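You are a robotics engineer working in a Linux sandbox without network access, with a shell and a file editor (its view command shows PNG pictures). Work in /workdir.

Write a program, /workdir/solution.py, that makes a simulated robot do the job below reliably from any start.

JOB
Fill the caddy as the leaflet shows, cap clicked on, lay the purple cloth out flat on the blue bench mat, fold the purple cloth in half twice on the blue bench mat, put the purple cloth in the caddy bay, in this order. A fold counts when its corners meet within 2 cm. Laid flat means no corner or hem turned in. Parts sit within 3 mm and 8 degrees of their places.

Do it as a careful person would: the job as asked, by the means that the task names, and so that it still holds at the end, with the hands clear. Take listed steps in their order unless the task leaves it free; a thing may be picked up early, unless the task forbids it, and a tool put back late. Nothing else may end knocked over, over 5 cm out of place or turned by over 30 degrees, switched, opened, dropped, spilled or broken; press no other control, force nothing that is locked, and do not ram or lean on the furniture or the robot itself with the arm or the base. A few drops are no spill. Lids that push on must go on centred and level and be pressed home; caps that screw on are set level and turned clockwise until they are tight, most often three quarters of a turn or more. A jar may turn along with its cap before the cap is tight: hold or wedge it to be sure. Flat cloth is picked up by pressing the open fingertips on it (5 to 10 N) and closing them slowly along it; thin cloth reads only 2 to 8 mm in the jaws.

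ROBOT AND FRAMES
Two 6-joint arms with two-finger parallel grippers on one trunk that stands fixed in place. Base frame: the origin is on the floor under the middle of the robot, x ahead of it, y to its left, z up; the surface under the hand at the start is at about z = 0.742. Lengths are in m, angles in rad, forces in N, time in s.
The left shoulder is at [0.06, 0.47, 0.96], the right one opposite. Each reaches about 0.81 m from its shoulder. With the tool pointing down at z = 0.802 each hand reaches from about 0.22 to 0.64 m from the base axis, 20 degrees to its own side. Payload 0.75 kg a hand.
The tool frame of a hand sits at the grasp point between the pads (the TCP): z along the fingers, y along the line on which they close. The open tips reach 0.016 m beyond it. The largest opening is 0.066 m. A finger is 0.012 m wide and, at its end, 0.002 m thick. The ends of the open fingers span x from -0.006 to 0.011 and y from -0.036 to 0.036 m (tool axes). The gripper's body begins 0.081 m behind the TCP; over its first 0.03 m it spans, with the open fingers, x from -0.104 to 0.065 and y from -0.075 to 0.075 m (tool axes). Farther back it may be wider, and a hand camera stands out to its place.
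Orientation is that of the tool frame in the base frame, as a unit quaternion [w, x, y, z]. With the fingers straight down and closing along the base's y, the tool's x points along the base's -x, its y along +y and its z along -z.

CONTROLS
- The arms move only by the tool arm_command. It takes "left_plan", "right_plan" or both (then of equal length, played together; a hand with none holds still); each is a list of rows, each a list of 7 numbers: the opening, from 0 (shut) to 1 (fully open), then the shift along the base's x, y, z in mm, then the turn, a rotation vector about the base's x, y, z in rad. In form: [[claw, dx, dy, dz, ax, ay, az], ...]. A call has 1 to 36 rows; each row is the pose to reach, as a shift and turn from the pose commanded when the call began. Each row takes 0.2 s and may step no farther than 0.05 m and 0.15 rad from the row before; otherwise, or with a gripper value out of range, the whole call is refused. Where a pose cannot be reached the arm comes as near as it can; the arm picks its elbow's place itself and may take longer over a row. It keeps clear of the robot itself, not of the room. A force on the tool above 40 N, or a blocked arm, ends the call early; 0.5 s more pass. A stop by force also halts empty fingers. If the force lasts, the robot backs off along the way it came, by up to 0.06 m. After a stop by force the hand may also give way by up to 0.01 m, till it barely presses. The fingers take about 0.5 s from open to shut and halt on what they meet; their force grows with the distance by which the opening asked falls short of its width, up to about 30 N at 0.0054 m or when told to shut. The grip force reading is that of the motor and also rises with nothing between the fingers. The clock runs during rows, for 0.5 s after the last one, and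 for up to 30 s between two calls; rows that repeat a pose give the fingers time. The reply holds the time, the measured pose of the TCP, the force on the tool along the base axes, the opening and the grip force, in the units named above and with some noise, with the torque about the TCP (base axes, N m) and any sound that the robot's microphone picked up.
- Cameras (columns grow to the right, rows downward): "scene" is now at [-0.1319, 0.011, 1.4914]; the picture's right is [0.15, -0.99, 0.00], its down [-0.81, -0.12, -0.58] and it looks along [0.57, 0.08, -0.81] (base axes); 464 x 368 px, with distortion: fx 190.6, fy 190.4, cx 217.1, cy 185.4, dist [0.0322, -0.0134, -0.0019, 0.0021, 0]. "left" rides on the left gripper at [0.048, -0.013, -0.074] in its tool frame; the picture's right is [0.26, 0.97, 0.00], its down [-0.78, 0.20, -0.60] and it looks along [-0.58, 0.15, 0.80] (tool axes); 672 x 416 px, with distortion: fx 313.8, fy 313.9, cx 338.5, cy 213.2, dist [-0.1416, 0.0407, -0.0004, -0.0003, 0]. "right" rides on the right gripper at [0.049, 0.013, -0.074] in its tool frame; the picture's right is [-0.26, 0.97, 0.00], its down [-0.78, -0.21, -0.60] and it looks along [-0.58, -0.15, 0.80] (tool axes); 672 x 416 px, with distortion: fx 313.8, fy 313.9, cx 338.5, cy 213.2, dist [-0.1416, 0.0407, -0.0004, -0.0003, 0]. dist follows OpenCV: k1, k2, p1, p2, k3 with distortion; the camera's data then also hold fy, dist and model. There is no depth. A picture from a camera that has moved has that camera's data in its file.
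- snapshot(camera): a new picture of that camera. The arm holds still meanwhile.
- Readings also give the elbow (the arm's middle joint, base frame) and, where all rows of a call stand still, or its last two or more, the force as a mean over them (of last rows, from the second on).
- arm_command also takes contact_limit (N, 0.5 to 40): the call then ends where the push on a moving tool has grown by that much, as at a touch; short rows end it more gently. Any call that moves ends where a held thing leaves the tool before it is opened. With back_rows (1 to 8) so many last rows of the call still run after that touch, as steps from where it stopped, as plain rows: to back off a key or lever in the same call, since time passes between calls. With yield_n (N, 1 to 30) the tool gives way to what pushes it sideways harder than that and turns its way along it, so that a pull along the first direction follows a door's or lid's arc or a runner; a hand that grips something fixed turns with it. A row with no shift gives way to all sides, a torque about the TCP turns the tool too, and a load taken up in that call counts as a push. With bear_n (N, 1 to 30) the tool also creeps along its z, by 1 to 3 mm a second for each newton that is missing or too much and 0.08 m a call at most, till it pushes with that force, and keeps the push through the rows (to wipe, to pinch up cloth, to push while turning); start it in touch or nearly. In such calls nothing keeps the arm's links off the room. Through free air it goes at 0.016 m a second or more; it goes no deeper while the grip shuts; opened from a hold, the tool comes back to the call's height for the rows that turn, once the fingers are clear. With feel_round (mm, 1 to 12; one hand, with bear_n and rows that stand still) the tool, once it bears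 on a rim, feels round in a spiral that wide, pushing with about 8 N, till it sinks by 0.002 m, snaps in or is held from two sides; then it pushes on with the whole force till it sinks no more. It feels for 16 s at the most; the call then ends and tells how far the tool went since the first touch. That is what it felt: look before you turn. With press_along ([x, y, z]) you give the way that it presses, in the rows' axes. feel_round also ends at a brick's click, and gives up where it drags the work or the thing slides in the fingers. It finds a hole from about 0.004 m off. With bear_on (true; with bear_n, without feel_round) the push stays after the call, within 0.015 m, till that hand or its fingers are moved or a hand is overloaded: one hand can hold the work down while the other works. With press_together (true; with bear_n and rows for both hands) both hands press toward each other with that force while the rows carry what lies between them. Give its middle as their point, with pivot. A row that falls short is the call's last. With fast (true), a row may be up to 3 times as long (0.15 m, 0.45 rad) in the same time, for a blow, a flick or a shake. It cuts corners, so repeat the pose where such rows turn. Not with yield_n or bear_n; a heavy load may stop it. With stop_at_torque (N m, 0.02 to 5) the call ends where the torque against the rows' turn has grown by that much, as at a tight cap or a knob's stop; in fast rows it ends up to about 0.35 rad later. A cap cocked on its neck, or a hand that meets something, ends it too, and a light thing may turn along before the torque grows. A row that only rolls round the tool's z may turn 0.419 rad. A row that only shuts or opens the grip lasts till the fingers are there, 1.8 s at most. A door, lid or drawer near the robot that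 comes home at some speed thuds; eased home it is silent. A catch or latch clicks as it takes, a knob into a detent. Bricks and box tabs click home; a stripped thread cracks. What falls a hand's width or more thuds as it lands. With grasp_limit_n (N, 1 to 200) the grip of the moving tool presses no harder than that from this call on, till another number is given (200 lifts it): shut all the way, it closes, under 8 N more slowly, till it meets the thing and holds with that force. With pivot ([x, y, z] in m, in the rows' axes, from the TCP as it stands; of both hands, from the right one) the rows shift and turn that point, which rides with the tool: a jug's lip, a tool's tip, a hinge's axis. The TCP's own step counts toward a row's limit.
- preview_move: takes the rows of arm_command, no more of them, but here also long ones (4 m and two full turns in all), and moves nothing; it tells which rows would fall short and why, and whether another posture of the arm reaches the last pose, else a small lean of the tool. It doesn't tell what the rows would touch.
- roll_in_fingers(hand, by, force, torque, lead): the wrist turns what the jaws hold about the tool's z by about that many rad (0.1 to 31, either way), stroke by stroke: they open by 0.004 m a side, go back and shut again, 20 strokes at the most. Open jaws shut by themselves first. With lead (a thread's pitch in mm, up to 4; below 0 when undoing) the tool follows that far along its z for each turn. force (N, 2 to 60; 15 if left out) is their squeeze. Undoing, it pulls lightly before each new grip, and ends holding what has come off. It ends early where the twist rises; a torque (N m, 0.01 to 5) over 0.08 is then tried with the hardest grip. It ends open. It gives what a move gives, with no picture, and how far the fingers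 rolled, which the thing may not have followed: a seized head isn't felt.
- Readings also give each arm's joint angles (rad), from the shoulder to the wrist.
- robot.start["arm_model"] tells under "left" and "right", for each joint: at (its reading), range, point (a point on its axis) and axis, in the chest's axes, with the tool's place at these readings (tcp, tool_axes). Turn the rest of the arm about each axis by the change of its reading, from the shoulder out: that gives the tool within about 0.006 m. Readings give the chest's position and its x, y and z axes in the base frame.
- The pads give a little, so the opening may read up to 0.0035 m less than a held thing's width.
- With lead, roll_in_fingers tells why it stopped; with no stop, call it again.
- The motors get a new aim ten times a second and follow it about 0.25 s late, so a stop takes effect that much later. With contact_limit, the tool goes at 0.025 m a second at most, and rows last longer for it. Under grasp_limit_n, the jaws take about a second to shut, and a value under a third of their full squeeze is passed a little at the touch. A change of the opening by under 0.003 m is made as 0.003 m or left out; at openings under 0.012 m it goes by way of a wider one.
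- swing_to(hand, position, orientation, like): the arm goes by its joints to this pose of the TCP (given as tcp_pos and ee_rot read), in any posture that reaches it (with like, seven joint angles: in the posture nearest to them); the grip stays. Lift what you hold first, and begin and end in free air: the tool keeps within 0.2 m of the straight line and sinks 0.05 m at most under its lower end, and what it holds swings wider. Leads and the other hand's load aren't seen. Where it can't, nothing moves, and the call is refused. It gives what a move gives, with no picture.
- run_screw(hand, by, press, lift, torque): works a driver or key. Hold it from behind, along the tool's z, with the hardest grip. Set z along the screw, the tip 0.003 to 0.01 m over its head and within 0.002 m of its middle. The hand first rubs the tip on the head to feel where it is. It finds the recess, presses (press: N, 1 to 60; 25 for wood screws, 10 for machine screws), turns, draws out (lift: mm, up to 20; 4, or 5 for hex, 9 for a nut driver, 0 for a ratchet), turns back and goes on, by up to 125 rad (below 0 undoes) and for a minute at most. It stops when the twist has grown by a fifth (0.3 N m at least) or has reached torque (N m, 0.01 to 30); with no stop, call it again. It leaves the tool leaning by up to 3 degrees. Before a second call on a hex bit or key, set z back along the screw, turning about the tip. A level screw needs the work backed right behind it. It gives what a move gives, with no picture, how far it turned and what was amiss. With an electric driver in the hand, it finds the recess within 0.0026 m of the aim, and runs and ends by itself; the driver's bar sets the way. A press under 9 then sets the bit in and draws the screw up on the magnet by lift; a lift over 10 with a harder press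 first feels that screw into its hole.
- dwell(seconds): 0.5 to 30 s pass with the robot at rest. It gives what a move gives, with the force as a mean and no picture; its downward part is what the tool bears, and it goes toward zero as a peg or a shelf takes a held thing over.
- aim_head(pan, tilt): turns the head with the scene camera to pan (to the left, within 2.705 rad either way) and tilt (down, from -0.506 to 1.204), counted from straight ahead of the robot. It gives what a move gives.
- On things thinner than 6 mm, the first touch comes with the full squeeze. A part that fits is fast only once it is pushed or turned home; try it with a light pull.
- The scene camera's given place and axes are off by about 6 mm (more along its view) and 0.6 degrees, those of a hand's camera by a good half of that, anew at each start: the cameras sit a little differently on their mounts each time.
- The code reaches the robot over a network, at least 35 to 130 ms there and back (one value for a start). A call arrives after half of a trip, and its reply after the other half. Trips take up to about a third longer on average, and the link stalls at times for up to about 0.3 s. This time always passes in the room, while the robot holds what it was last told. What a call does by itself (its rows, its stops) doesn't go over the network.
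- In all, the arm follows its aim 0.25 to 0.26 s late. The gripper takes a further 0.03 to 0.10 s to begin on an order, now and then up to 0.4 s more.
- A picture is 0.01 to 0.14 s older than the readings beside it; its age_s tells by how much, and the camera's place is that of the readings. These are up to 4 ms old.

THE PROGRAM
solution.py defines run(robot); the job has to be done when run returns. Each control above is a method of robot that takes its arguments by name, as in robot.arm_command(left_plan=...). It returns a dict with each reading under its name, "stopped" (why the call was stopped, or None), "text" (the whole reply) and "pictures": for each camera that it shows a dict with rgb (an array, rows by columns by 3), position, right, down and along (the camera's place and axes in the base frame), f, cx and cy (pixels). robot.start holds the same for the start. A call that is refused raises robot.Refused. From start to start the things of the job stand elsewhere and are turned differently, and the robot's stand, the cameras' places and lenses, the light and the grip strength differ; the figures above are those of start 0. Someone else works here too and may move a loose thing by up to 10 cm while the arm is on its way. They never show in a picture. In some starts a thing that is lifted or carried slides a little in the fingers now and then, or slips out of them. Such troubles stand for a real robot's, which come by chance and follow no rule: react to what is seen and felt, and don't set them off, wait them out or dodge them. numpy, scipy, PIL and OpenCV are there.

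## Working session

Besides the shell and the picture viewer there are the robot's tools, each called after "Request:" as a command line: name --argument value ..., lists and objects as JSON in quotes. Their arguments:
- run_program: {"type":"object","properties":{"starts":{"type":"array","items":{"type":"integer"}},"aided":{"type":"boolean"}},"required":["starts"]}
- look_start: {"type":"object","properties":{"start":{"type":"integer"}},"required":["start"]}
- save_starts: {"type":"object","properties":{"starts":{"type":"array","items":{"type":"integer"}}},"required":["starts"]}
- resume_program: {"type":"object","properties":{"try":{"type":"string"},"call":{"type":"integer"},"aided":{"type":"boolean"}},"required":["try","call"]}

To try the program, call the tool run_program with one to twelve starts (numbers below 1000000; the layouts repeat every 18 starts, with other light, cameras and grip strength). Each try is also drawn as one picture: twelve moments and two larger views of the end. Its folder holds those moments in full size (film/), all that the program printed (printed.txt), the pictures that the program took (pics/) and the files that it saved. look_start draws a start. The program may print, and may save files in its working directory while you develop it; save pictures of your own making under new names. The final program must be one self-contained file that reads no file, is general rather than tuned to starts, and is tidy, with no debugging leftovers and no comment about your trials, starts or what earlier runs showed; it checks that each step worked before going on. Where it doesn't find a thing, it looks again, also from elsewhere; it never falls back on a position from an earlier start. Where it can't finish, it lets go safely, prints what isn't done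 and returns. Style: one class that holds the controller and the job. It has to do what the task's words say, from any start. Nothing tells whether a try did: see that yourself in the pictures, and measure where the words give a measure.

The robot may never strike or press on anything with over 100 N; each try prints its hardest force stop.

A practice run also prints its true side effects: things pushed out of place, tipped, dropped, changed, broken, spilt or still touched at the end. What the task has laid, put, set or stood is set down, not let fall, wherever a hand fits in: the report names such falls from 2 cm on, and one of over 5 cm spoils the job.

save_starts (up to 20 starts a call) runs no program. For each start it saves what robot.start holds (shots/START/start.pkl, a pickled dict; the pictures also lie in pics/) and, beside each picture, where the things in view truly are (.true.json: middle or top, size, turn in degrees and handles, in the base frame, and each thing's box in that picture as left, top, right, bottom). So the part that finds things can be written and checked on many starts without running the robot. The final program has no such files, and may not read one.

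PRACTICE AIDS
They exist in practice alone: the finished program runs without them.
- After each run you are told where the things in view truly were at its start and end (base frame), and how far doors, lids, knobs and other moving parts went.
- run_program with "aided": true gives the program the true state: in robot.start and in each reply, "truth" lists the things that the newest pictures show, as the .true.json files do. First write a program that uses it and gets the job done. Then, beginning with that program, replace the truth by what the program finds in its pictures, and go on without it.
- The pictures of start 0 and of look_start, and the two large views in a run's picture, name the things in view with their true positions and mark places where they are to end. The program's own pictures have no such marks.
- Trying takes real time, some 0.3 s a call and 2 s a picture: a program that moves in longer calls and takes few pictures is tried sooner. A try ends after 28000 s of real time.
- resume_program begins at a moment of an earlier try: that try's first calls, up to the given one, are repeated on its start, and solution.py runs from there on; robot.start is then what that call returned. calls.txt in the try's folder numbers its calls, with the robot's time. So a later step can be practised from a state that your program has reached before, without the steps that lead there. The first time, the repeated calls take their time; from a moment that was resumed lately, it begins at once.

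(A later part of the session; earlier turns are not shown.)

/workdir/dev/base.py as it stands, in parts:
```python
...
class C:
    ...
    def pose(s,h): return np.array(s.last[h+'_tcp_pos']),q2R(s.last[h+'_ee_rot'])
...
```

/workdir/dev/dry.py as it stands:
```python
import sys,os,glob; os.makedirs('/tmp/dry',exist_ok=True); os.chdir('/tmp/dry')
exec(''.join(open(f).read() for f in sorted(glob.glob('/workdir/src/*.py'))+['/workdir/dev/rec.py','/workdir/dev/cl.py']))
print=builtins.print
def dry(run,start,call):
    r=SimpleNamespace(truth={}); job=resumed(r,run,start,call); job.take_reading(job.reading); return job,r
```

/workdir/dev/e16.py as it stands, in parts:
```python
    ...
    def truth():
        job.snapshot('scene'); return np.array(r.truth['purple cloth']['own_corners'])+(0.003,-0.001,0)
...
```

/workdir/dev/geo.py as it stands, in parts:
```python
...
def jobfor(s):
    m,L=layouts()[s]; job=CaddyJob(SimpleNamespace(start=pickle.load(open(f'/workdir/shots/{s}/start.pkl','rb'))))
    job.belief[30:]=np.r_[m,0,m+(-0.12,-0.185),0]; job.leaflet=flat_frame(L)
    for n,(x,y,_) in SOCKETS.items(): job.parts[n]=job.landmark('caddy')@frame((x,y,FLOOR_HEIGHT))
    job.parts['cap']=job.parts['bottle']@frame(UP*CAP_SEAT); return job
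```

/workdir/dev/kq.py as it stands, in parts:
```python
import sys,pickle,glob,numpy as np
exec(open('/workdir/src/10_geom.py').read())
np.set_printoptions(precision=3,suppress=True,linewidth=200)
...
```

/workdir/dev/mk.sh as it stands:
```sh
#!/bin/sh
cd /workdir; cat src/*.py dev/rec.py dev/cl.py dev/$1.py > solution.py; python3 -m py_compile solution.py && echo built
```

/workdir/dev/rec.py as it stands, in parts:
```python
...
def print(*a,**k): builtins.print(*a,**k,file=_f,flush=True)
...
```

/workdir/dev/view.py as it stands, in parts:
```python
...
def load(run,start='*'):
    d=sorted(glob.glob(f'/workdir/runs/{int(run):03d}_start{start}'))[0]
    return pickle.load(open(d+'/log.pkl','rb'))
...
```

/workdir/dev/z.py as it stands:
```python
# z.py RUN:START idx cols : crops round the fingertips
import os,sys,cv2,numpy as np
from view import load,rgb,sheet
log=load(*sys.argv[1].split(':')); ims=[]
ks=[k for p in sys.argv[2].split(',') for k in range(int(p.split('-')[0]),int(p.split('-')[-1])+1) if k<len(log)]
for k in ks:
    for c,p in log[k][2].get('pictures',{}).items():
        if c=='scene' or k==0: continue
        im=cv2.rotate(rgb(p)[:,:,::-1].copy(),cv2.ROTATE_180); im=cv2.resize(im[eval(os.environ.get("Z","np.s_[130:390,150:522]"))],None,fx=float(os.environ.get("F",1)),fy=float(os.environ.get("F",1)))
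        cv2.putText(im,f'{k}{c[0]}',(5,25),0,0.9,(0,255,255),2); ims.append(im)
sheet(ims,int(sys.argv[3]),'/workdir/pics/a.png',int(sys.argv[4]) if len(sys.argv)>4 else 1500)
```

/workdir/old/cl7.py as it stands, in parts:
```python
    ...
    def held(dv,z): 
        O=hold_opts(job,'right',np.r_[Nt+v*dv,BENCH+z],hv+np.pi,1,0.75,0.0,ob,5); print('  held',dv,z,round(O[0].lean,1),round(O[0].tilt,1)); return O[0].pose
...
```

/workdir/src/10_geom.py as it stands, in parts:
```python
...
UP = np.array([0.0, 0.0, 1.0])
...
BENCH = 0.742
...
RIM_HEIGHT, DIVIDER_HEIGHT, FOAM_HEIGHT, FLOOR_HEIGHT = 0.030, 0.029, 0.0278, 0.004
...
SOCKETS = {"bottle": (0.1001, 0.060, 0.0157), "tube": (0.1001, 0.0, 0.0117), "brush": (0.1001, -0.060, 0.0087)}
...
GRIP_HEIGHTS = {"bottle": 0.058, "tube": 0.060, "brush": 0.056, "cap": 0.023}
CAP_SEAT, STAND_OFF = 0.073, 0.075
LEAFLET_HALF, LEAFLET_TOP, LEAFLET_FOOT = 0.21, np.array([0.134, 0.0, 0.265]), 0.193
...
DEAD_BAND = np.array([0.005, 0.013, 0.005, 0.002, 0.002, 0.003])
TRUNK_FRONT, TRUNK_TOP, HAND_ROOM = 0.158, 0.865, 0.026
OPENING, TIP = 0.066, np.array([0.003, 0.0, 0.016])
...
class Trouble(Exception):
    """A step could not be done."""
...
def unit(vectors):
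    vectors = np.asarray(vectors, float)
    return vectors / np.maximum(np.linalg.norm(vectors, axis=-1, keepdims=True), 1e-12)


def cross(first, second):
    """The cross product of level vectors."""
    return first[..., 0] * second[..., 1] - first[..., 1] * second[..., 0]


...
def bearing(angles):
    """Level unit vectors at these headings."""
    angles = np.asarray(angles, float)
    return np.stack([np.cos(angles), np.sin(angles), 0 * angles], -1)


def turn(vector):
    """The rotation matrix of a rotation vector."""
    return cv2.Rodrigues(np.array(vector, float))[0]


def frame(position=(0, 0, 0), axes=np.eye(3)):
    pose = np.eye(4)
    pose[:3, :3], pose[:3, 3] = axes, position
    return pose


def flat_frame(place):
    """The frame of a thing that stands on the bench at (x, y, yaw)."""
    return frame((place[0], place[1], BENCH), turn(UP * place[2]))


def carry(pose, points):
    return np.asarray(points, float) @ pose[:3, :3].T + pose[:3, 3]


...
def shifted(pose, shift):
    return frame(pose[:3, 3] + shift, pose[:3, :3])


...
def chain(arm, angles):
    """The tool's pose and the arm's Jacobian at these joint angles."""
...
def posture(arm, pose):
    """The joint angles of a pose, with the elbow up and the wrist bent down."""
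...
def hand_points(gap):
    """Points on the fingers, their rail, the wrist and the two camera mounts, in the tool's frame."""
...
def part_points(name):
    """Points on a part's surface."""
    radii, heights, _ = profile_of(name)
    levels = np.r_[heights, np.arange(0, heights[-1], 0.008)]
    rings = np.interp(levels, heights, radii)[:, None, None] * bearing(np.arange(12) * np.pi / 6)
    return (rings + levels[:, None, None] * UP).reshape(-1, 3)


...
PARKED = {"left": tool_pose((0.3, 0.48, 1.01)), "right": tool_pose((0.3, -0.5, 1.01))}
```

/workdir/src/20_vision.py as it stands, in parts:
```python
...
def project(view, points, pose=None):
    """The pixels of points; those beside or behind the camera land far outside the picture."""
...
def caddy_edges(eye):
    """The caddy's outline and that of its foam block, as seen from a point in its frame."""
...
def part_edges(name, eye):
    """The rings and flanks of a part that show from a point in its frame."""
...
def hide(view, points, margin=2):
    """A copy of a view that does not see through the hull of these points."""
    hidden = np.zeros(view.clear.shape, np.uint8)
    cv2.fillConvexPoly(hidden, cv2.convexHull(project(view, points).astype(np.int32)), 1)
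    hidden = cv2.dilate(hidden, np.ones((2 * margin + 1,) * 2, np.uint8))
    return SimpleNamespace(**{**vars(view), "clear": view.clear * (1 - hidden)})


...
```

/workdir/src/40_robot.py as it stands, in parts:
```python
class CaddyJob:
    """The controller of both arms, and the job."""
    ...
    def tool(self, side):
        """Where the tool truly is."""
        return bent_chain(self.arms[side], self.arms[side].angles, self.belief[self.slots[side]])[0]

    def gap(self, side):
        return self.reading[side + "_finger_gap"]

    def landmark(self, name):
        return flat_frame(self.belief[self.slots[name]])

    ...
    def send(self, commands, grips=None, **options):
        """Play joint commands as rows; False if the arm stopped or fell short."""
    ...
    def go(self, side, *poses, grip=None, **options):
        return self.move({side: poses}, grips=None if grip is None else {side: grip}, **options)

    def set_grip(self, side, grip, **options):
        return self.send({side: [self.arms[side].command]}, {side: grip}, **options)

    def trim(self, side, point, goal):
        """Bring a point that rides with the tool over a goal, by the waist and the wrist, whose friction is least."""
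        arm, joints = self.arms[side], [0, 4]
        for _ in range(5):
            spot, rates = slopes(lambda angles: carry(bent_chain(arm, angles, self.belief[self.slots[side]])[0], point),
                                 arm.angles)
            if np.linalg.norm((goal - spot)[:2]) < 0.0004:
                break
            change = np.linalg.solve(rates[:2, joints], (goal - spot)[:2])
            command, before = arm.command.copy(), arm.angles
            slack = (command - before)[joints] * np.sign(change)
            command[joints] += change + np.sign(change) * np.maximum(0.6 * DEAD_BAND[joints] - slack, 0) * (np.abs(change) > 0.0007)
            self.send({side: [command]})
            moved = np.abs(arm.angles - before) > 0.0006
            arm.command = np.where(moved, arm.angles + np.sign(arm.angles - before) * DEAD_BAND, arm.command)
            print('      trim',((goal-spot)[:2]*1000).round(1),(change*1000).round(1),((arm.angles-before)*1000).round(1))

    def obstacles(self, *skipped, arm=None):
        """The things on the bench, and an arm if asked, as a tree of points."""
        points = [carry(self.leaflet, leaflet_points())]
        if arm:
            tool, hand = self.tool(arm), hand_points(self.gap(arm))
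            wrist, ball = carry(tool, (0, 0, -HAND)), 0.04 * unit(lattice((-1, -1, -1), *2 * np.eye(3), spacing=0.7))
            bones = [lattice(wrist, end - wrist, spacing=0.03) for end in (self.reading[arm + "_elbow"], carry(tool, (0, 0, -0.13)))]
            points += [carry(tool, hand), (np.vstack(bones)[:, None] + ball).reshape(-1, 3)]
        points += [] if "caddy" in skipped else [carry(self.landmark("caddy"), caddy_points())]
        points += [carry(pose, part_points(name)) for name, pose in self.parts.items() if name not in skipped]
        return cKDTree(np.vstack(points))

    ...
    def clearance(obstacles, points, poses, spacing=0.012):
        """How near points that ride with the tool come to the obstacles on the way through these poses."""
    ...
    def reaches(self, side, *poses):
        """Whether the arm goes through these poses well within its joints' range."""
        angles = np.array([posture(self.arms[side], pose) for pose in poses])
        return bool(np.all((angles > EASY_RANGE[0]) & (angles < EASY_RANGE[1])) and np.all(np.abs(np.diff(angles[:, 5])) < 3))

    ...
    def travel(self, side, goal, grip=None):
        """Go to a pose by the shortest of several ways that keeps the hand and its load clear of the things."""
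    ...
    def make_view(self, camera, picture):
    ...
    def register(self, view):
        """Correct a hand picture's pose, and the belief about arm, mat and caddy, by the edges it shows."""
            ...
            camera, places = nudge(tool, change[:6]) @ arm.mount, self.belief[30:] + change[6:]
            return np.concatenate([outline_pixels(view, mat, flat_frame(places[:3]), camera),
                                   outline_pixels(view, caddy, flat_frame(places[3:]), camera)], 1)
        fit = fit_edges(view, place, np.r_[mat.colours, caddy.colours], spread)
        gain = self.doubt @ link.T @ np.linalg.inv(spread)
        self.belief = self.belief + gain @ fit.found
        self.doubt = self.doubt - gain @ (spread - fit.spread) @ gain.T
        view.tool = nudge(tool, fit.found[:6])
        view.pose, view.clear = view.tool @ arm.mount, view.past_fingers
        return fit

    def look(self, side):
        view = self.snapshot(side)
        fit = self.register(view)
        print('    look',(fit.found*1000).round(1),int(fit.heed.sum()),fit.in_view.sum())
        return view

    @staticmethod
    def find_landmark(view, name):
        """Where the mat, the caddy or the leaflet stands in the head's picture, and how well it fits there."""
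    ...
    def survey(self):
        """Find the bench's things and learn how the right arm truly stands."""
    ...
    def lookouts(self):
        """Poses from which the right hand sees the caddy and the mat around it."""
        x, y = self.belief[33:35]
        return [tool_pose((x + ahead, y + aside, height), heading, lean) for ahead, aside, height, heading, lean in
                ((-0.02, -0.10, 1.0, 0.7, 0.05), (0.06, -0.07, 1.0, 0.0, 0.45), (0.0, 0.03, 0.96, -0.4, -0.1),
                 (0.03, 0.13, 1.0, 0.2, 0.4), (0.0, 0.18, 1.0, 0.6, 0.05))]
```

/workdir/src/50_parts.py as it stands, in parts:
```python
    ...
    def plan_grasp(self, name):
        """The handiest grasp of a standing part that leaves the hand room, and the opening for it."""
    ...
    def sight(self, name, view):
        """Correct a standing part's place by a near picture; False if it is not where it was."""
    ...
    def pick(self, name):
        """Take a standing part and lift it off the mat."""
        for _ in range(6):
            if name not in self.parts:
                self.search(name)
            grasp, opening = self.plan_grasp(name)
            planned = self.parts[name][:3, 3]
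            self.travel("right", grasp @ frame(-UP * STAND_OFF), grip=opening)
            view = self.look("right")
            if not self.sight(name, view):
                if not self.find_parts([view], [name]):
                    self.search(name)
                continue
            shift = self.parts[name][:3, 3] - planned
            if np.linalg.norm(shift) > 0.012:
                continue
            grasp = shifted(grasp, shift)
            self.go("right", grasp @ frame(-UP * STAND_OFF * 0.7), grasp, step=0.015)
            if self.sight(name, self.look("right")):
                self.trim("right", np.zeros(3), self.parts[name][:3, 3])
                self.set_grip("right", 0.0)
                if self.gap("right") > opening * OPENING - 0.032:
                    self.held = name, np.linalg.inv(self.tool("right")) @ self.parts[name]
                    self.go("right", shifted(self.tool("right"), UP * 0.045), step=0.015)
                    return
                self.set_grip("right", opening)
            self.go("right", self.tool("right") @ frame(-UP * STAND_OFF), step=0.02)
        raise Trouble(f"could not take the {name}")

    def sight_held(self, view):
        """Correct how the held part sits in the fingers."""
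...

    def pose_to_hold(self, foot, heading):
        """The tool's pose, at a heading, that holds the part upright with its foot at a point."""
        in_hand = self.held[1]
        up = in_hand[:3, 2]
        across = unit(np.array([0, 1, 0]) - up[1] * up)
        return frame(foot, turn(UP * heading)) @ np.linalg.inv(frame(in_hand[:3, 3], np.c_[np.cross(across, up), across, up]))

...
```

```bash
cd /workdir; mkdir -p old/src11; cp src/* old/src11/; python3 - <<'E'
import re
p='src/50_parts.py'; s=open(p).read()
a=s.index('    def pose_to_hold'); 
s=s[:a]+'''    def pose_to_hold(self, foot, heading, tilt=0.0):
        """The tool's pose, at a heading, that holds the part with its foot at a point, upright or tilted back."""
        in_hand = self.held[1]
        up = in_hand[:3, 2]
        across = unit(np.array([0, 1, 0]) - up[1] * up)
        squared = frame(in_hand[:3, 3], np.c_[np.cross(across, up), across, up])
        return frame(foot, turn(UP * heading) @ turn((0, -tilt, 0))) @ np.linalg.inv(squared)

    def plan_fitting(self, name):
        """The heading at which the hand has most room to put the held part on its seat."""
        seat, tilt = self.seat(name)[:3, 3], 0.0 if name == "cap" else TILT
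        obstacles, points = self.obstacles(name, "bottle" if name == "cap" else name), hand_points(self.gap("right") + 0.012)
        natural, best = self.heading("right", seat), (-np.inf, None)
        for swing in sorted(np.arange(-1.5, 1.6, 0.25), key=abs):
            way = [self.pose_to_hold(seat + UP * height, natural + swing, tilt * share)
                   for height, share in ((0.055, 1), (0.018, 1), (0.012, 0), (0, 0))]
            room = self.clearance(obstacles, points, way)
            if room > best[0] and self.reaches("right", *way):
                best = room + 0.001, natural + swing
                if room > 0.011:
                    break
        if best[1] is None:
            raise Trouble(f"the place of the {name} is out of reach")
        print('    fitting',name,round(best[0],3),round(swing,2))
        return best[1]

    def foot(self):
        """Where the held part's foot is."""
        return (self.tool("right") @ self.held[1])[:3, 3]

    def aim(self, name):
        """Look at the held part and its seat; returns the seat's point as the arm's readings place it."""
        view = self.look("right")
        self.sight_held(view)
        if name == "cap":
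            self.sight("bottle", hide(view, carry(view.tool @ self.held[1], part_points("cap")), 4))
            return self.seat(name)[:3, 3]
        return (self.tool("right") @ np.linalg.inv(view.tool) @ self.seat(name))[:3, 3]

    def line_up(self, name, offsets, heading, tilt):
        """Bring the held part's foot to these offsets from its seat, looking before each; returns the seat's point."""
        for offset in offsets:
            seat = self.aim(name)
            self.go("right", self.pose_to_hold(seat + offset, heading, tilt), step=0.008)
        for _ in range(3):
            print('    off',((self.foot()-seat-offset)*1000).round(1))
            if np.linalg.norm((self.foot() - seat - offset)[:2]) < 0.0015:
                break
            self.go("right", self.pose_to_hold(seat + offset, heading, tilt))
        return seat

    def push_down(self, force):
        """Press straight down with a force, by leading each joint as far as its motor gives under it."""
        arm = self.arms["right"]
        torques = -force * chain(arm, arm.angles)[1][2]
        goal = arm.angles + torques / STIFFNESS + np.sign(torques) * DEAD_BAND * (np.abs(torques) > 0.5)
        return self.send({"right": np.linspace(arm.command, goal, 4)[[1, 2, 3, 3]]})

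    def insert(self, name):
        """Dip the held part's foot into its socket edge first, right it and push it home; False if it does not go in."""
        heading, depth = self.plan_fitting(name), FOAM_HEIGHT - FLOOR_HEIGHT
        ahead, mouth = bearing(heading), UP * (depth + SOCKETS[name][2] * TILT)
        self.travel("right", self.pose_to_hold(self.seat(name)[:3, 3] + mouth + UP * 0.03, heading, TILT))
        seat = self.line_up(name, [mouth + 0.003 * ahead + UP * height for height in (0.016, 0.006)], heading, TILT)
        for offset, tilt in ((mouth + 0.003 * ahead - UP * 0.004, TILT), (mouth - 0.001 * ahead - UP * 0.008, TILT),
                             (UP * (depth - 0.012), 0.0)):
            self.go("right", self.pose_to_hold(seat + offset, heading, tilt), step=0.004, free=False)
            print('    step',((self.foot()-seat-offset)*1000).round(1))
        self.unsettle()
        if self.foot()[2] < seat[2] + depth - 0.006:
            seat = self.aim(name)
            self.go("right", self.pose_to_hold(seat - UP * 0.003, heading), step=0.008, free=False)
            print('    down',((self.foot()-seat)*1000).round(1))
            self.unsettle()
            miss = self.aim(name) - self.foot()
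            print('    miss',(miss*1000).round(1))
            if np.linalg.norm(miss) < 0.005:
                return True
        self.go("right", shifted(self.tool("right"), UP * 0.04), step=0.015)
        return False

    def click_cap(self):
        """Set the held cap on the bottle and press till it snaps; False if it does not."""
        heading = self.plan_fitting("cap")
        self.travel("right", self.pose_to_hold(self.seat("cap")[:3, 3] + UP * 0.05, heading))
        seat = self.line_up("cap", [UP * 0.032, UP * 0.018], heading, 0.0)
        for height in (0.009, 0.0):
            self.go("right", self.pose_to_hold(seat + UP * height, heading), step=0.004, free=False)
            print('    step',((self.foot()-seat-UP*height)*1000).round(1))
        snapped = False
        for force in (6, 12, 18, 24, 30):
            if snapped or self.foot()[2] > seat[2] + 0.008:
                break
            self.push_down(force)
            snapped = "snap" in self.reading["text"]
            print('    pressed',force,((self.foot()-seat)*1000).round(1),self.reading['right_contact_force'],snapped,((self.arms['right'].command-self.arms['right'].angles)*1000).round(),(chain(self.arms['right'],self.arms['right'].angles)[1].T@np.r_[self.reading['right_contact_force'],self.reading['right_torque']]).round(2))
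        self.push_down(0)
        self.unsettle()
        if not snapped:
            self.go("right", shifted(self.tool("right"), UP * 0.04), step=0.015)
        return snapped

    def fit_in(self, name):
        """Put a part into its socket, or the cap onto the bottle."""
        self.pick(name)
        for _ in range(4):
            if self.click_cap() if name == "cap" else self.insert(name):
                break
        else:
            raise Trouble(f"the {name} does not go into its place")
        self.parts[name], self.held = self.seat(name), None
        self.seated.append(name)
        self.set_grip("right", (self.gap("right") + 0.014) / OPENING)
        self.go("right", shifted(self.tool("right"), UP * 0.07), step=0.02)
        self.sight(name, self.look("right"))
'''
s=s.replace('''                self.trim("right", np.zeros(3), self.parts[name][:3, 3])
''','''                miss = (self.parts[name] - self.tool("right"))[:3, 3] + UP * GRIP_HEIGHTS[name]
                print('    miss',(miss*1000).round(1))
                if np.linalg.norm(miss) > 0.0025:
                    self.go("right", shifted(self.tool("right"), miss))
''')
open(p,'w').write(s)
p='src/40_robot.py'; s=open(p).read()
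a=s.index('    def trim('); b=s.index('    def obstacles(')
s=s[:a]+s[b:]
s=s.replace('''        view.pose, view.clear = view.tool @ arm.mount, view.past_fingers
        return fit
''','''        view.pose, view.clear = view.tool @ arm.mount, view.past_fingers
        for name in self.seated:
            self.parts[name] = self.seat(name)
        count = len(mat.colours)
        fit.caddy = fit.heed[count:].sum(), fit.in_view[count:].sum()
        return fit

    def unsettle(self, shift=0.003):
        """Allow for the caddy having slid."""
        self.doubt[33:, 33:] += np.diag([shift, shift, 6 * shift]) ** 2
''')
s=s.replace("int(fit.heed.sum()),fit.in_view.sum())","int(fit.heed.sum()),fit.in_view.sum(),'caddy',int(fit.caddy[0]),fit.caddy[1])")
open(p,'w').write(s)
p='src/10_geom.py'; s=open(p).read()
s=s.replace("CAP_SEAT, STAND_OFF = 0.073, 0.075","CAP_SEAT, STAND_OFF, TILT = 0.073, 0.075, 0.2")
s=s.replace("TRUNK_FRONT, TRUNK_TOP, HAND_ROOM","STIFFNESS = np.array([40.0, 70.0, 55.0, 20.0, 30.0, 10.0])\nTRUNK_FRONT, TRUNK_TOP, HAND_ROOM")
open(p,'w').write(s)
E
grep -n "trim(" src/*.py
cat >> dev/cl.py <<'E'
NAMES={'bottle':'screen cleaner bottle','tube':'swab tube','brush':'dust brush','cap':'spray cap'}
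def tparts(r,label=''):
    c=r.truth['cleaning caddy']; P=flat_frame((*c['centre'][:2],np.radians(c['yaw']+90))); out=[]
    for n,k in NAMES.items():
        t=r.truth[k]; l=carry(np.linalg.inv(P),t['centre']); s=SOCKETS['bottle' if n=='cap' else n]
        out.append(f"{n} {((l-(s[0],s[1],0))*1000).round().astype(int).tolist()} t{t['tilt']}")
    print('TRUE',label,'caddy',c['centre'][:2],c['yaw'],'bel',(r.job.belief[33:36]*1000).round(),*out)
E
cat > dev/e5.py <<'E'
def main(r):
    job=CaddyJob(r); r.job=job
    job.survey(); tparts(r,'start')
    for n in ('bottle','cap','tube','brush'):
        print('ACT',n); job.fit_in(n); tparts(r,n)
    job.travel('right',job.lookouts()[0]); job.look('right'); tparts(r,'end')
E
sh dev/mk.sh e5
```

```text
built
```

Request:
run_program --starts '[0,14,16]' --aided true

```text
start 0: the program ran to its end; ended at 198 s after 127 calls; force stops 0; side effects: cc brush is still touched; picture: runs/088_start0/film.png
truly, at the start (base frame, m): screen cleaner bottle middle [0.642, -0.187, 0.791], turned -162.0 degrees; swab tube middle [0.524, -0.137, 0.784], turned 7.0 degrees; dust brush middle [0.622, -0.36, 0.793], turned -84.0 degrees; spray cap middle [0.526, -0.056, 0.756], turned 154.0 degrees; purple cloth middle [0.463, 0.302, 0.757], its own corners [[0.501, 0.352, 0.741], [0.418, 0.321, 0.741], [0.394, 0.194, 0.751], [0.58, 0.312, 0.741]], 27% lying open; blue bench mat top [0.555, -0.1, 0.742], turned -90.0 degrees; caddy bay top [0.401, -0.285, 0.746], turned -90.0 degrees; cleaning caddy middle [0.435, -0.285, 0.757], turned -90.0 degrees
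truly, at the end (base frame, m): screen cleaner bottle middle [0.537, -0.225, 0.795], turned -161.0 degrees; swab tube middle [0.538, -0.286, 0.788], turned 8.0 degrees; dust brush middle [0.541, -0.347, 0.86], turned -81.0 degrees; spray cap middle [0.537, -0.225, 0.834], turned -175.0 degrees; purple cloth middle [0.463, 0.302, 0.757], its own corners [[0.501, 0.352, 0.741], [0.418, 0.321, 0.741], [0.394, 0.194, 0.751], [0.58, 0.312, 0.741]], 27% lying open; blue bench mat top [0.555, -0.1, 0.742], turned -90.0 degrees; caddy bay top [0.404, -0.287, 0.746], turned -89.0 degrees; cleaning caddy middle [0.438, -0.287, 0.757], turned -89.0 degrees; slim battery middle [0.63, -0.615, 0.756], turned -90.0 degrees; leaflet middle [0.799, -0.068, 0.875], turned -89.0 degrees; back cover middle [0.485, -0.705, 0.748], turned -95.0 degrees; main board middle [0.63, -0.705, 0.756], turned -90.0 degrees; red scrap tray middle [0.48, 0.62, 0.754], turned -90.0 degrees; board rest middle [0.63, -0.705, 0.747], turned -90.0 degrees
<run_path>.Trouble: the brush does not go into its place

start 14: the program ran to its end; ended at 175 s after 116 calls; force stops 0; side effects: cc brush is still touched; picture: runs/088_start14/film.png
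truly, at the start (base frame, m): screen cleaner bottle middle [0.588, -0.456, 0.791], turned 55.0 degrees; swab tube middle [0.4, -0.165, 0.784], turned -137.0 degrees; dust brush middle [0.623, -0.32, 0.793], turned -86.0 degrees; spray cap middle [0.539, -0.289, 0.756], turned -70.0 degrees; purple cloth middle [0.372, 0.242, 0.755], its own corners [[0.412, 0.306, 0.75], [0.341, 0.272, 0.741], [0.276, 0.137, 0.743], [0.492, 0.246, 0.741]], 32% lying open; blue bench mat top [0.455, -0.15, 0.742], turned -90.0 degrees; caddy bay top [0.301, -0.335, 0.746], turned -90.0 degrees; cleaning caddy middle [0.335, -0.335, 0.757], turned -90.0 degrees; leaflet middle [0.581, -0.005, 0.875], turned -87.0 degrees
truly, at the end (base frame, m): screen cleaner bottle middle [0.443, -0.276, 0.795], turned 83.0 degrees; swab tube middle [0.445, -0.336, 0.788], turned -122.0 degrees; dust brush middle [0.45, -0.395, 0.861], turned -89.0 degrees; spray cap middle [0.443, -0.276, 0.834], turned -61.0 degrees; purple cloth middle [0.372, 0.242, 0.755], its own corners [[0.412, 0.306, 0.75], [0.341, 0.272, 0.741], [0.276, 0.137, 0.743], [0.492, 0.246, 0.741]], 32% lying open; blue bench mat top [0.455, -0.15, 0.742], turned -90.0 degrees; caddy bay top [0.31, -0.34, 0.746], turned -88.0 degrees; cleaning caddy middle [0.344, -0.339, 0.757], turned -88.0 degrees; slim battery middle [0.53, -0.665, 0.756], turned -90.0 degrees; red scrap tray middle [0.38, 0.57, 0.754], turned -90.0 degrees; back cover middle [0.385, -0.755, 0.748], turned -95.0 degrees; main board middle [0.53, -0.755, 0.756], turned -90.0 degrees; board rest middle [0.53, -0.755, 0.747], turned -90.0 degrees; leaflet middle [0.581, -0.005, 0.875], turned -87.0 degrees; grey bumper middle [0.314, 0.795, 0.771], turned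 -90.0 degrees; phone bezel middle [0.38, 0.795, 0.77], turned -90.0 degrees
<run_path>.Trouble: the brush does not go into its place

start 16: the program ran to its end; ended at 56 s after 33 calls; force stops 0; side effects: none; picture: runs/088_start16/film.png
truly, at the start (base frame, m): screen cleaner bottle middle [0.549, -0.109, 0.791], turned -117.0 degrees; swab tube middle [0.661, -0.3, 0.784], turned -77.0 degrees; dust brush middle [0.616, -0.318, 0.793], turned -96.0 degrees; spray cap middle [0.627, -0.242, 0.756], turned -105.0 degrees; purple cloth middle [0.49, 0.391, 0.756], its own corners [[0.51, 0.469, 0.746], [0.453, 0.399, 0.741], [0.454, 0.267, 0.747], [0.608, 0.421, 0.741]], 28% lying open; blue bench mat top [0.555, -0.1, 0.742], turned -90.0 degrees; caddy bay top [0.401, -0.285, 0.746], turned -90.0 degrees; back cover middle [0.485, -0.705, 0.748], turned -95.0 degrees; phone frame middle [0.485, -0.805, 0.745], turned -86.0 degrees; main board middle [0.63, -0.705, 0.756], turned -90.0 degrees; leaflet middle [0.744, 0.037, 0.875], turned -103.0 degrees; charging board middle [0.63, -0.795, 0.756], turned -90.0 degrees; board rest middle [0.63, -0.705, 0.747], turned -90.0 degrees; slim battery middle [0.63, -0.615, 0.756], turned -90.0 degrees
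truly, at the end (base frame, m): screen cleaner bottle middle [0.535, -0.225, 0.795], turned -126.0 degrees; swab tube middle [0.661, -0.3, 0.784], turned -77.0 degrees; dust brush middle [0.616, -0.318, 0.793], turned -96.0 degrees; spray cap middle [0.627, -0.242, 0.756], turned -105.0 degrees; purple cloth middle [0.49, 0.391, 0.756], its own corners [[0.51, 0.469, 0.746], [0.453, 0.399, 0.741], [0.454, 0.267, 0.747], [0.608, 0.421, 0.741]], 28% lying open; blue bench mat top [0.555, -0.1, 0.742], turned -90.0 degrees; caddy bay top [0.4, -0.286, 0.746], turned -90.0 degrees; cleaning caddy middle [0.434, -0.286, 0.757], turned -90.0 degrees; leaflet middle [0.744, 0.037, 0.875], turned -103.0 degrees; red scrap tray middle [0.48, 0.62, 0.754], turned -90.0 degrees; slim battery middle [0.63, -0.615, 0.756], turned -90.0 degrees
<run_path>.Trouble: no room to grasp the cap
```

```bash
cd /workdir; for s in 0 14; do echo == $s; grep -v '^  #' runs/088_start$s/log.txt | grep -v 'find\|CAL\|File\|look\|sight\|held' | cut -c1-170 | head -52; done
```

```text
== 0
TRUE start caddy [0.435, -0.285] -90.0 bel [ 429. -285.    3.] bottle [107, 38, 49] t0 tube [-11, 148, 42] t0 brush [87, -15, 51] t0 cap [-9, 169, 14] t0
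ACT bottle
    grasp bottle 0.031 0.0 0.3
    miss [ 0.2 -0.6  1.6]
    fitting bottle 0.015 0.0
    off [ 1.3 -1.5 -0.4]
    off [-2.2  2.2 -0.5]
    off [ 1.4 -1.1  0.4]
    step [ 0.5 -1.2  0.5]
    step [2.4 0.9 1.7]
    step [-1.1 -0.3 -1.1]
    down [ 2.3  0.6 -0.6]
    miss [-1.4 -0.3 -0.2]
TRUE bottle caddy [0.433, -0.286] -90.0 bel [ 428. -286.    7.] bottle [1, 0, 53] t0 tube [-9, 149, 42] t0 brush [89, -14, 51] t0 cap [-7, 170, 14] t0
ACT cap
    grasp cap 0.014 -0.75 0.3
    miss [1.8 5.2 2.7]
    fitting cap 0.031 0.0
    off [ 0.1 -0.8  0.1]
    step [0.1 0.  0.7]
    step [0.8 0.4 1.2]
    pressed 6 [-0.3 -0.2 -1. ] [1.5, 1.3, 24.2] True [-0. 58. 33.  2. 20. -0.] [  0.26 -12.99  -8.41   0.04  -1.88  -0.01]
TRUE cap caddy [0.433, -0.286] -90.0 bel [ 427. -286.    6.] bottle [1, 0, 53] t0 tube [-9, 149, 42] t0 brush [89, -14, 51] t0 cap [1, 0, 92] t0
ACT tube
    grasp tube 0.018 0.0 0.15
    miss [ 0.3  0.  -2.3]
    fitting tube 0.013 0.25
    off [-1.3 -2.1 -2.5]
    off [2.  0.7 0.7]
    off [0.  1.4 2.5]
    step [1.  0.6 0.9]
    step [2.6 0.6 3.3]
    step [-0.7 -1.5 -2.3]
    down [ 0.2 -0.5 -0.4]
    miss [0.1 0.6 0.4]
TRUE tube caddy [0.433, -0.287] -90.0 bel [ 427. -286.    5.] bottle [1, 1, 53] t0 tube [0, 0, 46] t0 brush [89, -13, 51] t0 cap [1, 1, 92] t0
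ACT brush
    grasp brush 0.031 0.0 0.15
    miss [ 2.3 -1.2 -0.4]
    fitting brush 0.012 0.0
    off [-0.3 -0.6 -0.5]
    step [ 0.2 -0.5  1.9]
    step [5.1 0.7 5.6]
    step [ 6.6  1.  12.5]
    fitting brush 0.013 0.0
    off [ 0.3 -2.6 -1.5]
    off [-2.6  2.7 -1.1]
    off [ 1.9 -0.1  1.1]
    step [0.9 0.5 2.3]
    step [5.  1.4 5.8]
    step [ 6.8  2.1 12. ]
    fitting brush 0.013 0.0
== 14
TRUE start caddy [0.335, -0.335] -90.0 bel [ 331. -334.    7.] bottle [153, -181, 49] t0 tube [-35, 170, 42] t0 brush [188, 75, 51] t0 cap [104, -14, 14] t0
ACT bottle
    grasp bottle 0.031 0.0 0.15
    miss [ 1.8  0.9 -1.8]
    fitting bottle 0.017 0.0
    off [-1.  -0.1 -0.4]
    step [0.7 0.3 2.1]
    step [1.2 1.  1.3]
    step [-0.7 -1.4  0.1]
    down [ 1.6  0.  -0.1]
    miss [-0.8  0.   0.2]
TRUE bottle caddy [0.334, -0.336] -90.0 bel [ 329. -334.    8.] bottle [1, 0, 53] t0 tube [-34, 171, 42] t0 brush [189, 76, 51] t0 cap [105, -13, 14] t0
ACT cap
    grasp cap 0.015 0.0 0.15
    miss [1.  0.6 0.4]
    fitting cap 0.031 0.0
    off [ 0.4 -0.4 -0.4]
    step [ 0.  -0.8  0.4]
    step [0.1 0.6 2. ]
    pressed 6 [-1.8 -0.8  0.6] [2.2, 1.2, 22.1] True [ 0. 51. 26.  2. 13. -2.] [-0.   -9.64 -7.04  0.1  -1.4   0.04]
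TRUE cap caddy [0.334, -0.336] -90.0 bel [ 329. -334.    7.] bottle [1, 0, 53] t0 tube [-34, 171, 42] t0 brush [189, 76, 51] t0 cap [1, 0, 92] t0
ACT tube
    grasp tube 0.031 0.0 0.15
    miss [ 0.  -1.6  0.3]
    fitting tube 0.018 0.5
    off [ 0.6  0.6 -0.8]
    step [ 1.1 -0.2  1.2]
    step [1.8 0.7 1.9]
    step [-0.1 -1.2  0.3]
    down [ 1.3 -0.8 -0.2]
    miss [-0.9  0.8  0.2]
TRUE tube caddy [0.334, -0.337] -90.0 bel [ 328. -335.    4.] bottle [1, -1, 53] t0 tube [1, -1, 46] t0 brush [189, 77, 51] t0 cap [1, -1, 92] t0
ACT brush
    grasp brush 0.031 0.0 0.15
    miss [-0.3  2.6 -0.8]
    fitting brush 0.013 0.0
    off [-0.4 -0.8 -0.8]
    step [ 1.3 -0.2  2.1]
    step [5.8 0.8 5.8]
    step [ 8.   1.6 11.8]
    fitting brush 0.014 0.0
    off [0.2 0.1 0.6]
    step [0.4 0.8 1.9]
    step [4.8 1.4 5.6]
    step [ 7.7  1.4 11.9]
    fitting brush 0.014 0.0
    off [-0.3  0.7  0.1]
    step [ 0.4 -0.   1.8]
    step [5.4 0.9 5.5]
    step [ 8.1  0.6 11.8]
    fitting brush 0.014 0.0
    off [ 0.9 -2.   0.1]
```

```bash
cd /workdir; cat dev/snaps.sh; grep -n "ACT brush" -A42 runs/088_start14/log.txt | cut -c1-170 | tail -30; ls runs/088_start14/pics | tail -22 | tr '\n' ' '
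```

```text
#!/bin/sh
# snaps.sh RUN START skip cols
cd /workdir; K=$(grep -E "^  #[0-9]+ snapshot" runs/$(printf %03d $1)_start$2/log.txt | awk '{print substr($1,2)}' | tail -n +$((1+${3:-0})) | head -${5:-99} | tr '\n' ',' | sed 's/,$//'); cd dev; python3 z.py $1:$2 $K ${4:-4} 1400
162-  #78 t=122.3 arm_command r n=6 p=[0.6219, -0.3161, 0.8404] F=[-0.1, -0.8, -2.6] gap=0.0147 gf=32.7  w=2.7 
163-    fitting brush 0.013 0.0
164-  #79 t=126.2 arm_command r n=15 p=[0.4263, -0.3962, 0.8747] F=[3.6, 0.8, -1.1] gap=0.0147 gf=32.8  w=5.7 
165-  #80 snapshot {'camera': 'right'}
166-    look [-0.4 -0.1  0.1  0.6 -0.1  0.1  0.  -0.1  0.   0.1 -0.1 -0.1] 58 134 caddy 48 122
167-    held brush [-0.2  1.8  0.2 -3.4 -2.5] 0.4 100
168-  #81 t=128.6 arm_command r n=6 p=[0.426, -0.3986, 0.8411] F=[-0.8, 0.7, 1.7] gap=0.0147 gf=32.8  w=5.2 
169-  #82 snapshot {'camera': 'right'}
170-    look [-0.  -0.1  0.2 -0.  -1.   1.5  0.   0.  -0.   0.1  0.1 -0.6] 55 128 caddy 46 118
171-    held brush [-0.1  0.1  0.   1.1 -1. ] 0.42 99
172-  #83 t=130.3 arm_command r n=3 p=[0.4269, -0.3986, 0.8338] F=[-0.7, 0.8, 1.6] gap=0.0147 gf=33.2  w=3.1 
173-    off [-0.4 -0.8 -0.8]
174-  #84 t=131.9 arm_command r n=5 p=[0.4286, -0.3987, 0.8267] F=[-1.2, -0.6, 5.5] gap=0.0147 gf=33.1  w=3.4 
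175-    step [ 1.3 -0.2  2.1]
176-  #85 t=133.6 arm_command r n=5 p=[0.4283, -0.3984, 0.8263] F=[-1.9, -1.3, 12.0] gap=0.0147 gf=33.2  w=3.4 
177-    step [5.8 0.8 5.8]
178-  #86 t=135.4 arm_command r n=6 p=[0.4417, -0.3949, 0.8267] F=[-5.9, -2.8, 20.4] gap=0.0147 gf=33.0  w=4.4 
179-    step [ 8.   1.6 11.8]
180-  #87 t=137.0 arm_command r n=5 p=[0.44, -0.3938, 0.868] F=[0.4, -0.3, -2.6] gap=0.0147 gf=33.2  w=3.0 
181-    fitting brush 0.014 0.0
182-  #88 t=138.7 arm_command r n=5 p=[0.4284, -0.3975, 0.8615] F=[3.7, 1.0, -1.4] gap=0.0147 gf=32.8  w=2.8 
183-  #89 snapshot {'camera': 'right'}
184-    look [-0.3  0.   0.2  0.2 -1.   0.2  0.  -0.1 -0.   1.7  0.3  4.2] 57 136 caddy 48 126
185-    held brush [-0.9 -0.1  0.1 -3.2 19.5] 0.46 101
186-  #90 t=140.9 arm_command r n=5 p=[0.4276, -0.3997, 0.8407] F=[0.4, 0.0, 2.4] gap=0.0147 gf=33.1  w=3.5 
187-  #91 snapshot {'camera': 'right'}
188-    look [-0.1 -0.1  0.2  0.3 -1.3 -0.5  0.   0.  -0.   0.1 -0.   0.6] 57 128 caddy 47 118
189-    held brush [-0.1  0.   0.   0.5  1.1] 0.47 101
190-  #92 t=142.5 arm_command r n=3 p=[0.429, -0.3974, 0.8351] F=[1.1, -0.9, 1.7] gap=0.0147 gf=33.4  w=2.7 
191-    off [0.2 0.1 0.6]
087_right.json 087_right.png 089_right.json 089_right.png 092_right.json 092_right.png 098_right.json 098_right.png 100_right.json 100_right.png 108_right.json 108_right.png 111_right.json 111_right.png 119_right.json 119_right.png 121_right.json 121_right.png 129_right.json 129_right.png 131_right.json 131_right.png 
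```

```bash
cd /workdir; cat > dev/pv.py <<'E'
import sys,pickle,glob
src=''.join(open(f).read() for f in sorted(glob.glob('/workdir/src/*.py'))); exec(src)
run=sys.argv[1]; log=pickle.load(open(f'/workdir/runs/{run}/log.pkl','rb')); out=[]
for k in map(int,sys.argv[2].split(',')):
    job=CaddyJob.__new__(CaddyJob); job.__dict__.update(pickle.loads(log[k][2]['state']))
    job.reading=next(x[2] for x in log[k::-1] if 'left_tcp_pos' in x[2])
    p=dict(log[k][2]['pictures']['right']); p['rgb']=cv2.imdecode(np.frombuffer(p['rgb'],np.uint8),1)[...,::-1]
    v=job.make_view('right',p); job.register(v); S=3
    im=cv2.resize(np.ascontiguousarray(p['rgb'][...,::-1]),None,fx=S,fy=S,interpolation=cv2.INTER_CUBIC); im=(255*(im/255.)**0.7).astype(np.uint8)
    def dots(P,c):
        for q in project(v,P): cv2.circle(im,tuple(((q+.5)*S).astype(int)),1,c,-1)
    C=job.landmark('caddy'); dots(carry(C,caddy_edges(carry(np.linalg.inv(C),v.pose[:3,3])).points),(0,255,0))
    c=np.array([336,208])
    if job.held:
        job.sight_held(v); P=v.tool@job.held[1]; dots(carry(P,part_edges(job.held[0],carry(np.linalg.inv(P),v.pose[:3,3])).points),(0,0,255)); c=project(v,P[:3,3])
    else: c=project(v,v.tool[:3,3]+v.tool[:3,2]*0.03)
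    W=int(sys.argv[3]) if len(sys.argv)>3 else 110
    x,y=(np.clip(c,W,(672-W,416-W))*S).astype(int); out.append(cv2.resize(im[y-W*S:y+W*S,x-W*S:x+W*S],(600,600),interpolation=cv2.INTER_AREA))
cv2.imwrite('/workdir/pics/a.png',np.hstack(out))
E
python3 dev/pv.py 088_start14 80,82
```

```text
    held brush [-0.2  1.8  0.2 -3.4 -2.5] 0.4 100
    held brush [-0.1  0.1  0.   1.1 -1. ] 0.42 99
```

View /workdir/pics/a.png

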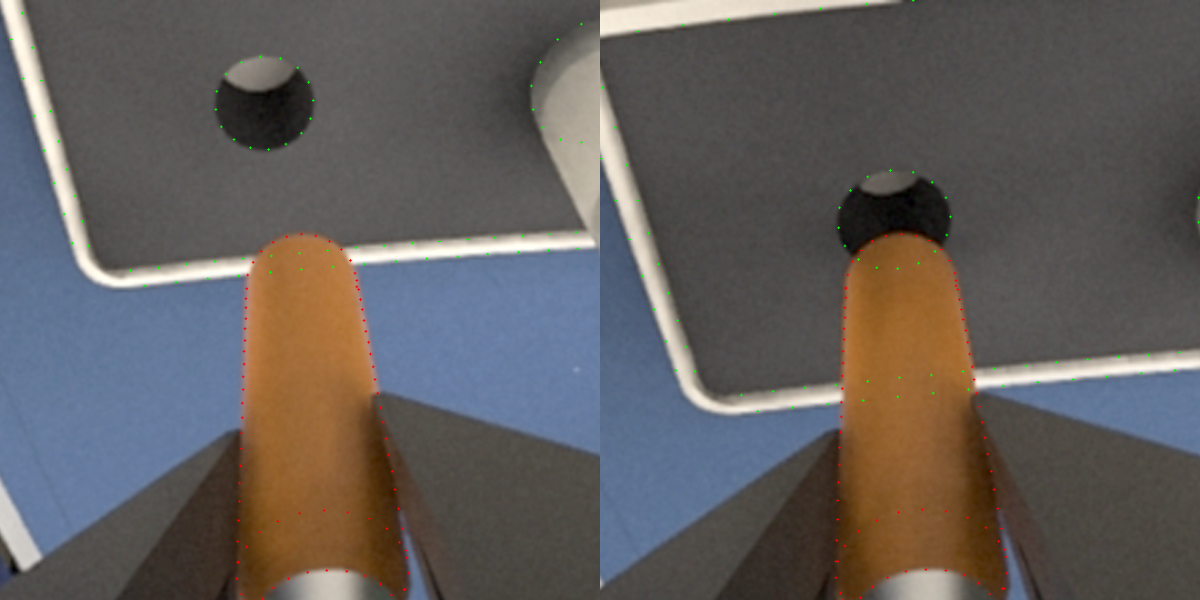

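```bash
cd /workdir; python3 - <<'E'
p='src/50_parts.py'; s=open(p).read()
a=s.index('        seat = self.line_up(name, [mouth'); b=s.index('        self.unsettle()\n        if self.foot()[2] < seat[2] + depth')
s=s[:a]+'''        seat = self.line_up(name, [mouth + 0.0025 * ahead + UP * height for height in (0.016, 0.005)], heading, TILT)
        self.go("right", self.pose_to_hold(seat + mouth + 0.0025 * ahead - UP * 0.003, heading, TILT), step=0.004, free=False)
        dipped = UP * (self.foot() - seat)[2]
        print('    dip',((self.foot()-seat-mouth)*1000).round(1))
        for offset, tilt in ((dipped - 0.002 * ahead, TILT), (mouth - 0.001 * ahead - UP * 0.007, TILT),
                             (UP * (depth - 0.011), 0.0)):
            self.go("right", self.pose_to_hold(seat + offset, heading, tilt), step=0.004, free=False)
            print('    step',((self.foot()-seat-offset)*1000).round(1))
'''+s[b:]
s=s.replace("seat[2] + depth - 0.006:","seat[2] + depth - 0.005:")
s=s.replace("(6, 12, 18, 24, 30)","(12, 18, 24, 30, 35)")
s=s.replace(",((self.arms['right'].command-self.arms['right'].angles)*1000).round(),(chain(self.arms['right'],self.arms['right'].angles)[1].T@np.r_[self.reading['right_contact_force'],self.reading['right_torque']]).round(2))",")")
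open(p,'w').write(s)
p='src/10_geom.py'; s=open(p).read()
s=s.replace("0.073, 0.075, 0.2","0.073, 0.075, 0.26").replace("[40.0, 70.0, 55.0, 20.0, 30.0, 10.0]","[150.0, 260.0, 300.0, 80.0, 110.0, 40.0]")
open(p,'w').write(s)
E
cat dev/geo.py | head -30; ls shots | tr '\n' ' '; ls shots/3/pics
```

```text
exec(open('/workdir/dev/dry.py').read())
import json
def layouts():
    if os.path.exists('/workdir/dev/lay.pkl'): return pickle.load(open('/workdir/dev/lay.pkl','rb'))
    out=[]
    for s in range(18):
        st=pickle.load(open(f'/workdir/shots/{s}/start.pkl','rb')); job=CaddyJob(SimpleNamespace(start=st))
        T={t['name']:t for f in glob.glob(f'/workdir/shots/{s}/pics/*.true.json') for t in json.load(open(f))['things']}
        L,q=job.find_landmark(job.make_view('scene',st['pictures']['scene']),'leaflet'); m=T['blue bench mat']['top'][:2]
        print(s,m,L.round(3),round(q,2),T.get('leaflet',{}).get('centre')); out.append((np.array(m),L))
    pickle.dump(out,open('/workdir/dev/lay.pkl','wb')); return out
def jobfor(s):
    m,L=layouts()[s]; job=CaddyJob(SimpleNamespace(start=pickle.load(open(f'/workdir/shots/{s}/start.pkl','rb'))))
    job.belief[30:]=np.r_[m,0,m+(-0.12,-0.185),0]; job.leaflet=flat_frame(L)
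    for n,(x,y,_) in SOCKETS.items(): job.parts[n]=job.landmark('caddy')@frame((x,y,FLOOR_HEIGHT))
    job.parts['cap']=job.parts['bottle']@frame(UP*CAP_SEAT); return job
0 1 10 11 12 13 14 15 16 17 2 3 4 5 6 7 8 9 000_left.json
000_left.png
000_left.true.json
000_right.json
000_right.png
000_right.true.json
000_scene.json
000_scene.png
000_scene.true.json
```

```bash
cd /workdir; cat > dev/gp.py <<'E'
exec(open('/workdir/dev/geo.py').read())
import time
NAMES={'bottle':'screen cleaner bottle','tube':'swab tube','brush':'dust brush','cap':'spray cap'}
import builtins
for s in range(18):
    job=jobfor(s); T={t['name']:t for f in glob.glob(f'/workdir/shots/{s}/pics/*.true.json') for t in json.load(open(f))['things']}
    for h,a in job.arms.items(): a.angles=posture(a,PARKED[h])
    job.parts={n:frame((*T[k]['centre'][:2],BENCH)) for n,k in NAMES.items() if k in T}
    out=[]; globals()['print']=lambda *a: out.append(' '.join(map(str,a[1:])))
    t=time.time()
    for n in ('bottle','cap','tube','brush'):
        if n not in job.parts: out.append(n+' unseen'); continue
        try:
            g,o=job.plan_grasp(n); job.held=n,np.linalg.inv(g)@job.parts[n]
            job.reading=dict(job.reading,right_finger_gap={'bottle':.0286,'cap':.0235,'tube':.0206,'brush':.0147}[n]); job.plan_fitting(n); out[-1]='> '+out[-1].split(' ',1)[1]+' |'
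        except Trouble as e: out.append('FAIL '+str(e)+' |')
        job.parts[n]=job.seat(n)
    builtins.print(s,*out,round(time.time()-t,1))
E
python3 dev/gp.py
```

```text
0 bottle 0.031 0.0 0.45 > 0.016 -0.25 | cap 0.018 -1.0 0.45 > 0.031 0.0 | tube 0.019 0.0 0.15 > 0.012 0.25 | brush 0.031 0.0 0.15 > 0.013 0.0 | 0.8
1 bottle 0.023 0.0 0.15 > 0.017 0.0 | cap 0.019 0.0 0.15 > 0.031 0.0 | tube 0.031 0.0 0.15 > 0.019 0.5 | brush 0.024 0.0 0.15 > 0.013 -0.25 | 0.1
2 bottle 0.018 0.5 0.3 > 0.016 -0.5 | cap 0.012 0.0 0.0 > 0.031 0.0 | tube 0.023 0.0 0.15 > 0.019 0.5 | brush 0.031 0.0 0.15 > 0.013 -0.25 | 0.3
3 bottle 0.031 0.0 0.15 > 0.017 0.0 | cap 0.013 0.25 0.15 > 0.031 0.0 | tube 0.031 0.0 0.15 > 0.015 0.5 | brush 0.016 0.0 0.15 > 0.015 0.0 | 0.1
4 bottle 0.031 0.0 0.15 > 0.017 0.0 | cap 0.018 0.0 0.3 > 0.031 0.0 | tube 0.031 0.0 0.15 > 0.019 0.5 | brush 0.031 0.0 0.15 > 0.013 -0.25 | 0.3
5 bottle 0.016 -0.75 0.15 > 0.017 0.0 | cap 0.019 0.0 0.15 > 0.031 0.0 | tube 0.021 0.0 0.15 > 0.019 0.75 | brush 0.013 0.0 0.15 > 0.013 0.0 | 0.4
6 bottle 0.016 0.0 0.15 > 0.017 0.0 | cap 0.016 0.0 0.15 > 0.031 0.0 | tube 0.014 0.0 0.15 > 0.019 0.75 | brush 0.031 0.0 0.15 > 0.014 0.25 | 0.2
7 bottle 0.031 0.0 0.15 > 0.017 0.0 | cap 0.008 1.5 0.9 > 0.031 0.0 | tube 0.031 0.0 0.15 > 0.019 0.5 | brush 0.031 0.0 0.15 > 0.013 -0.25 | 1.2
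8 bottle 0.031 0.0 0.15 > 0.017 0.0 | cap 0.018 -0.25 0.15 > 0.031 0.0 | tube 0.026 0.0 0.15 > 0.016 0.5 | brush 0.031 0.0 0.15 > 0.013 -0.25 | 0.2
9 bottle 0.031 0.0 0.15 > 0.017 0.0 | cap 0.019 0.0 0.15 > 0.031 0.0 | tube 0.031 0.0 0.15 > 0.019 0.5 | brush 0.014 0.5 0.45 > 0.014 0.5 | 0.4
10 bottle 0.031 0.0 0.45 > 0.016 -0.25 | FAIL no room to grasp the cap | tube 0.031 0.0 0.3 > 0.015 0.25 | brush 0.016 0.0 0.15 > 0.015 0.0 | 0.7
11 bottle 0.014 -0.75 0.45 > 0.016 -0.25 | cap 0.019 0.0 0.15 > 0.031 0.0 | tube 0.016 0.5 0.3 > 0.018 0.25 | brush 0.031 0.0 0.3 > 0.015 -0.25 | 0.7
12 bottle 0.031 0.0 0.15 > 0.017 0.0 | cap 0.019 0.0 0.15 > 0.031 0.0 | tube 0.026 0.0 0.15 > 0.016 0.25 | brush 0.014 0.0 0.15 > 0.013 0.0 | 0.2
13 bottle 0.018 0.0 0.15 > 0.017 0.0 | cap unseen tube 0.031 0.0 0.15 > 0.013 0.0 | brush 0.031 0.0 0.15 > 0.014 0.25 | 0.1
14 bottle 0.031 0.0 0.15 > 0.017 0.0 | cap 0.017 0.0 0.15 > 0.031 0.0 | tube 0.031 0.0 0.15 > 0.019 0.5 | brush 0.031 0.0 0.15 > 0.013 -0.25 | 0.2
15 bottle 0.031 0.0 0.15 > 0.017 0.0 | cap 0.014 -0.25 0.6 > 0.031 -0.5 | tube 0.031 0.0 0.15 > 0.019 0.5 | brush 0.027 0.0 0.15 > 0.013 -0.25 | 0.5
16 bottle 0.031 0.0 0.15 > 0.017 0.0 | FAIL no room to grasp the cap | tube 0.011 1.5 0.9 > 0.018 0.25 | brush 0.03 0.0 0.15 > 0.013 0.0 | 2.1
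17 bottle 0.031 0.0 0.3 > 0.016 -0.5 | cap 0.014 0.5 0.45 > 0.031 0.0 | tube 0.031 0.0 0.15 > 0.015 0.5 | brush 0.031 0.0 0.15 > 0.015 0.0 | 0.6
```

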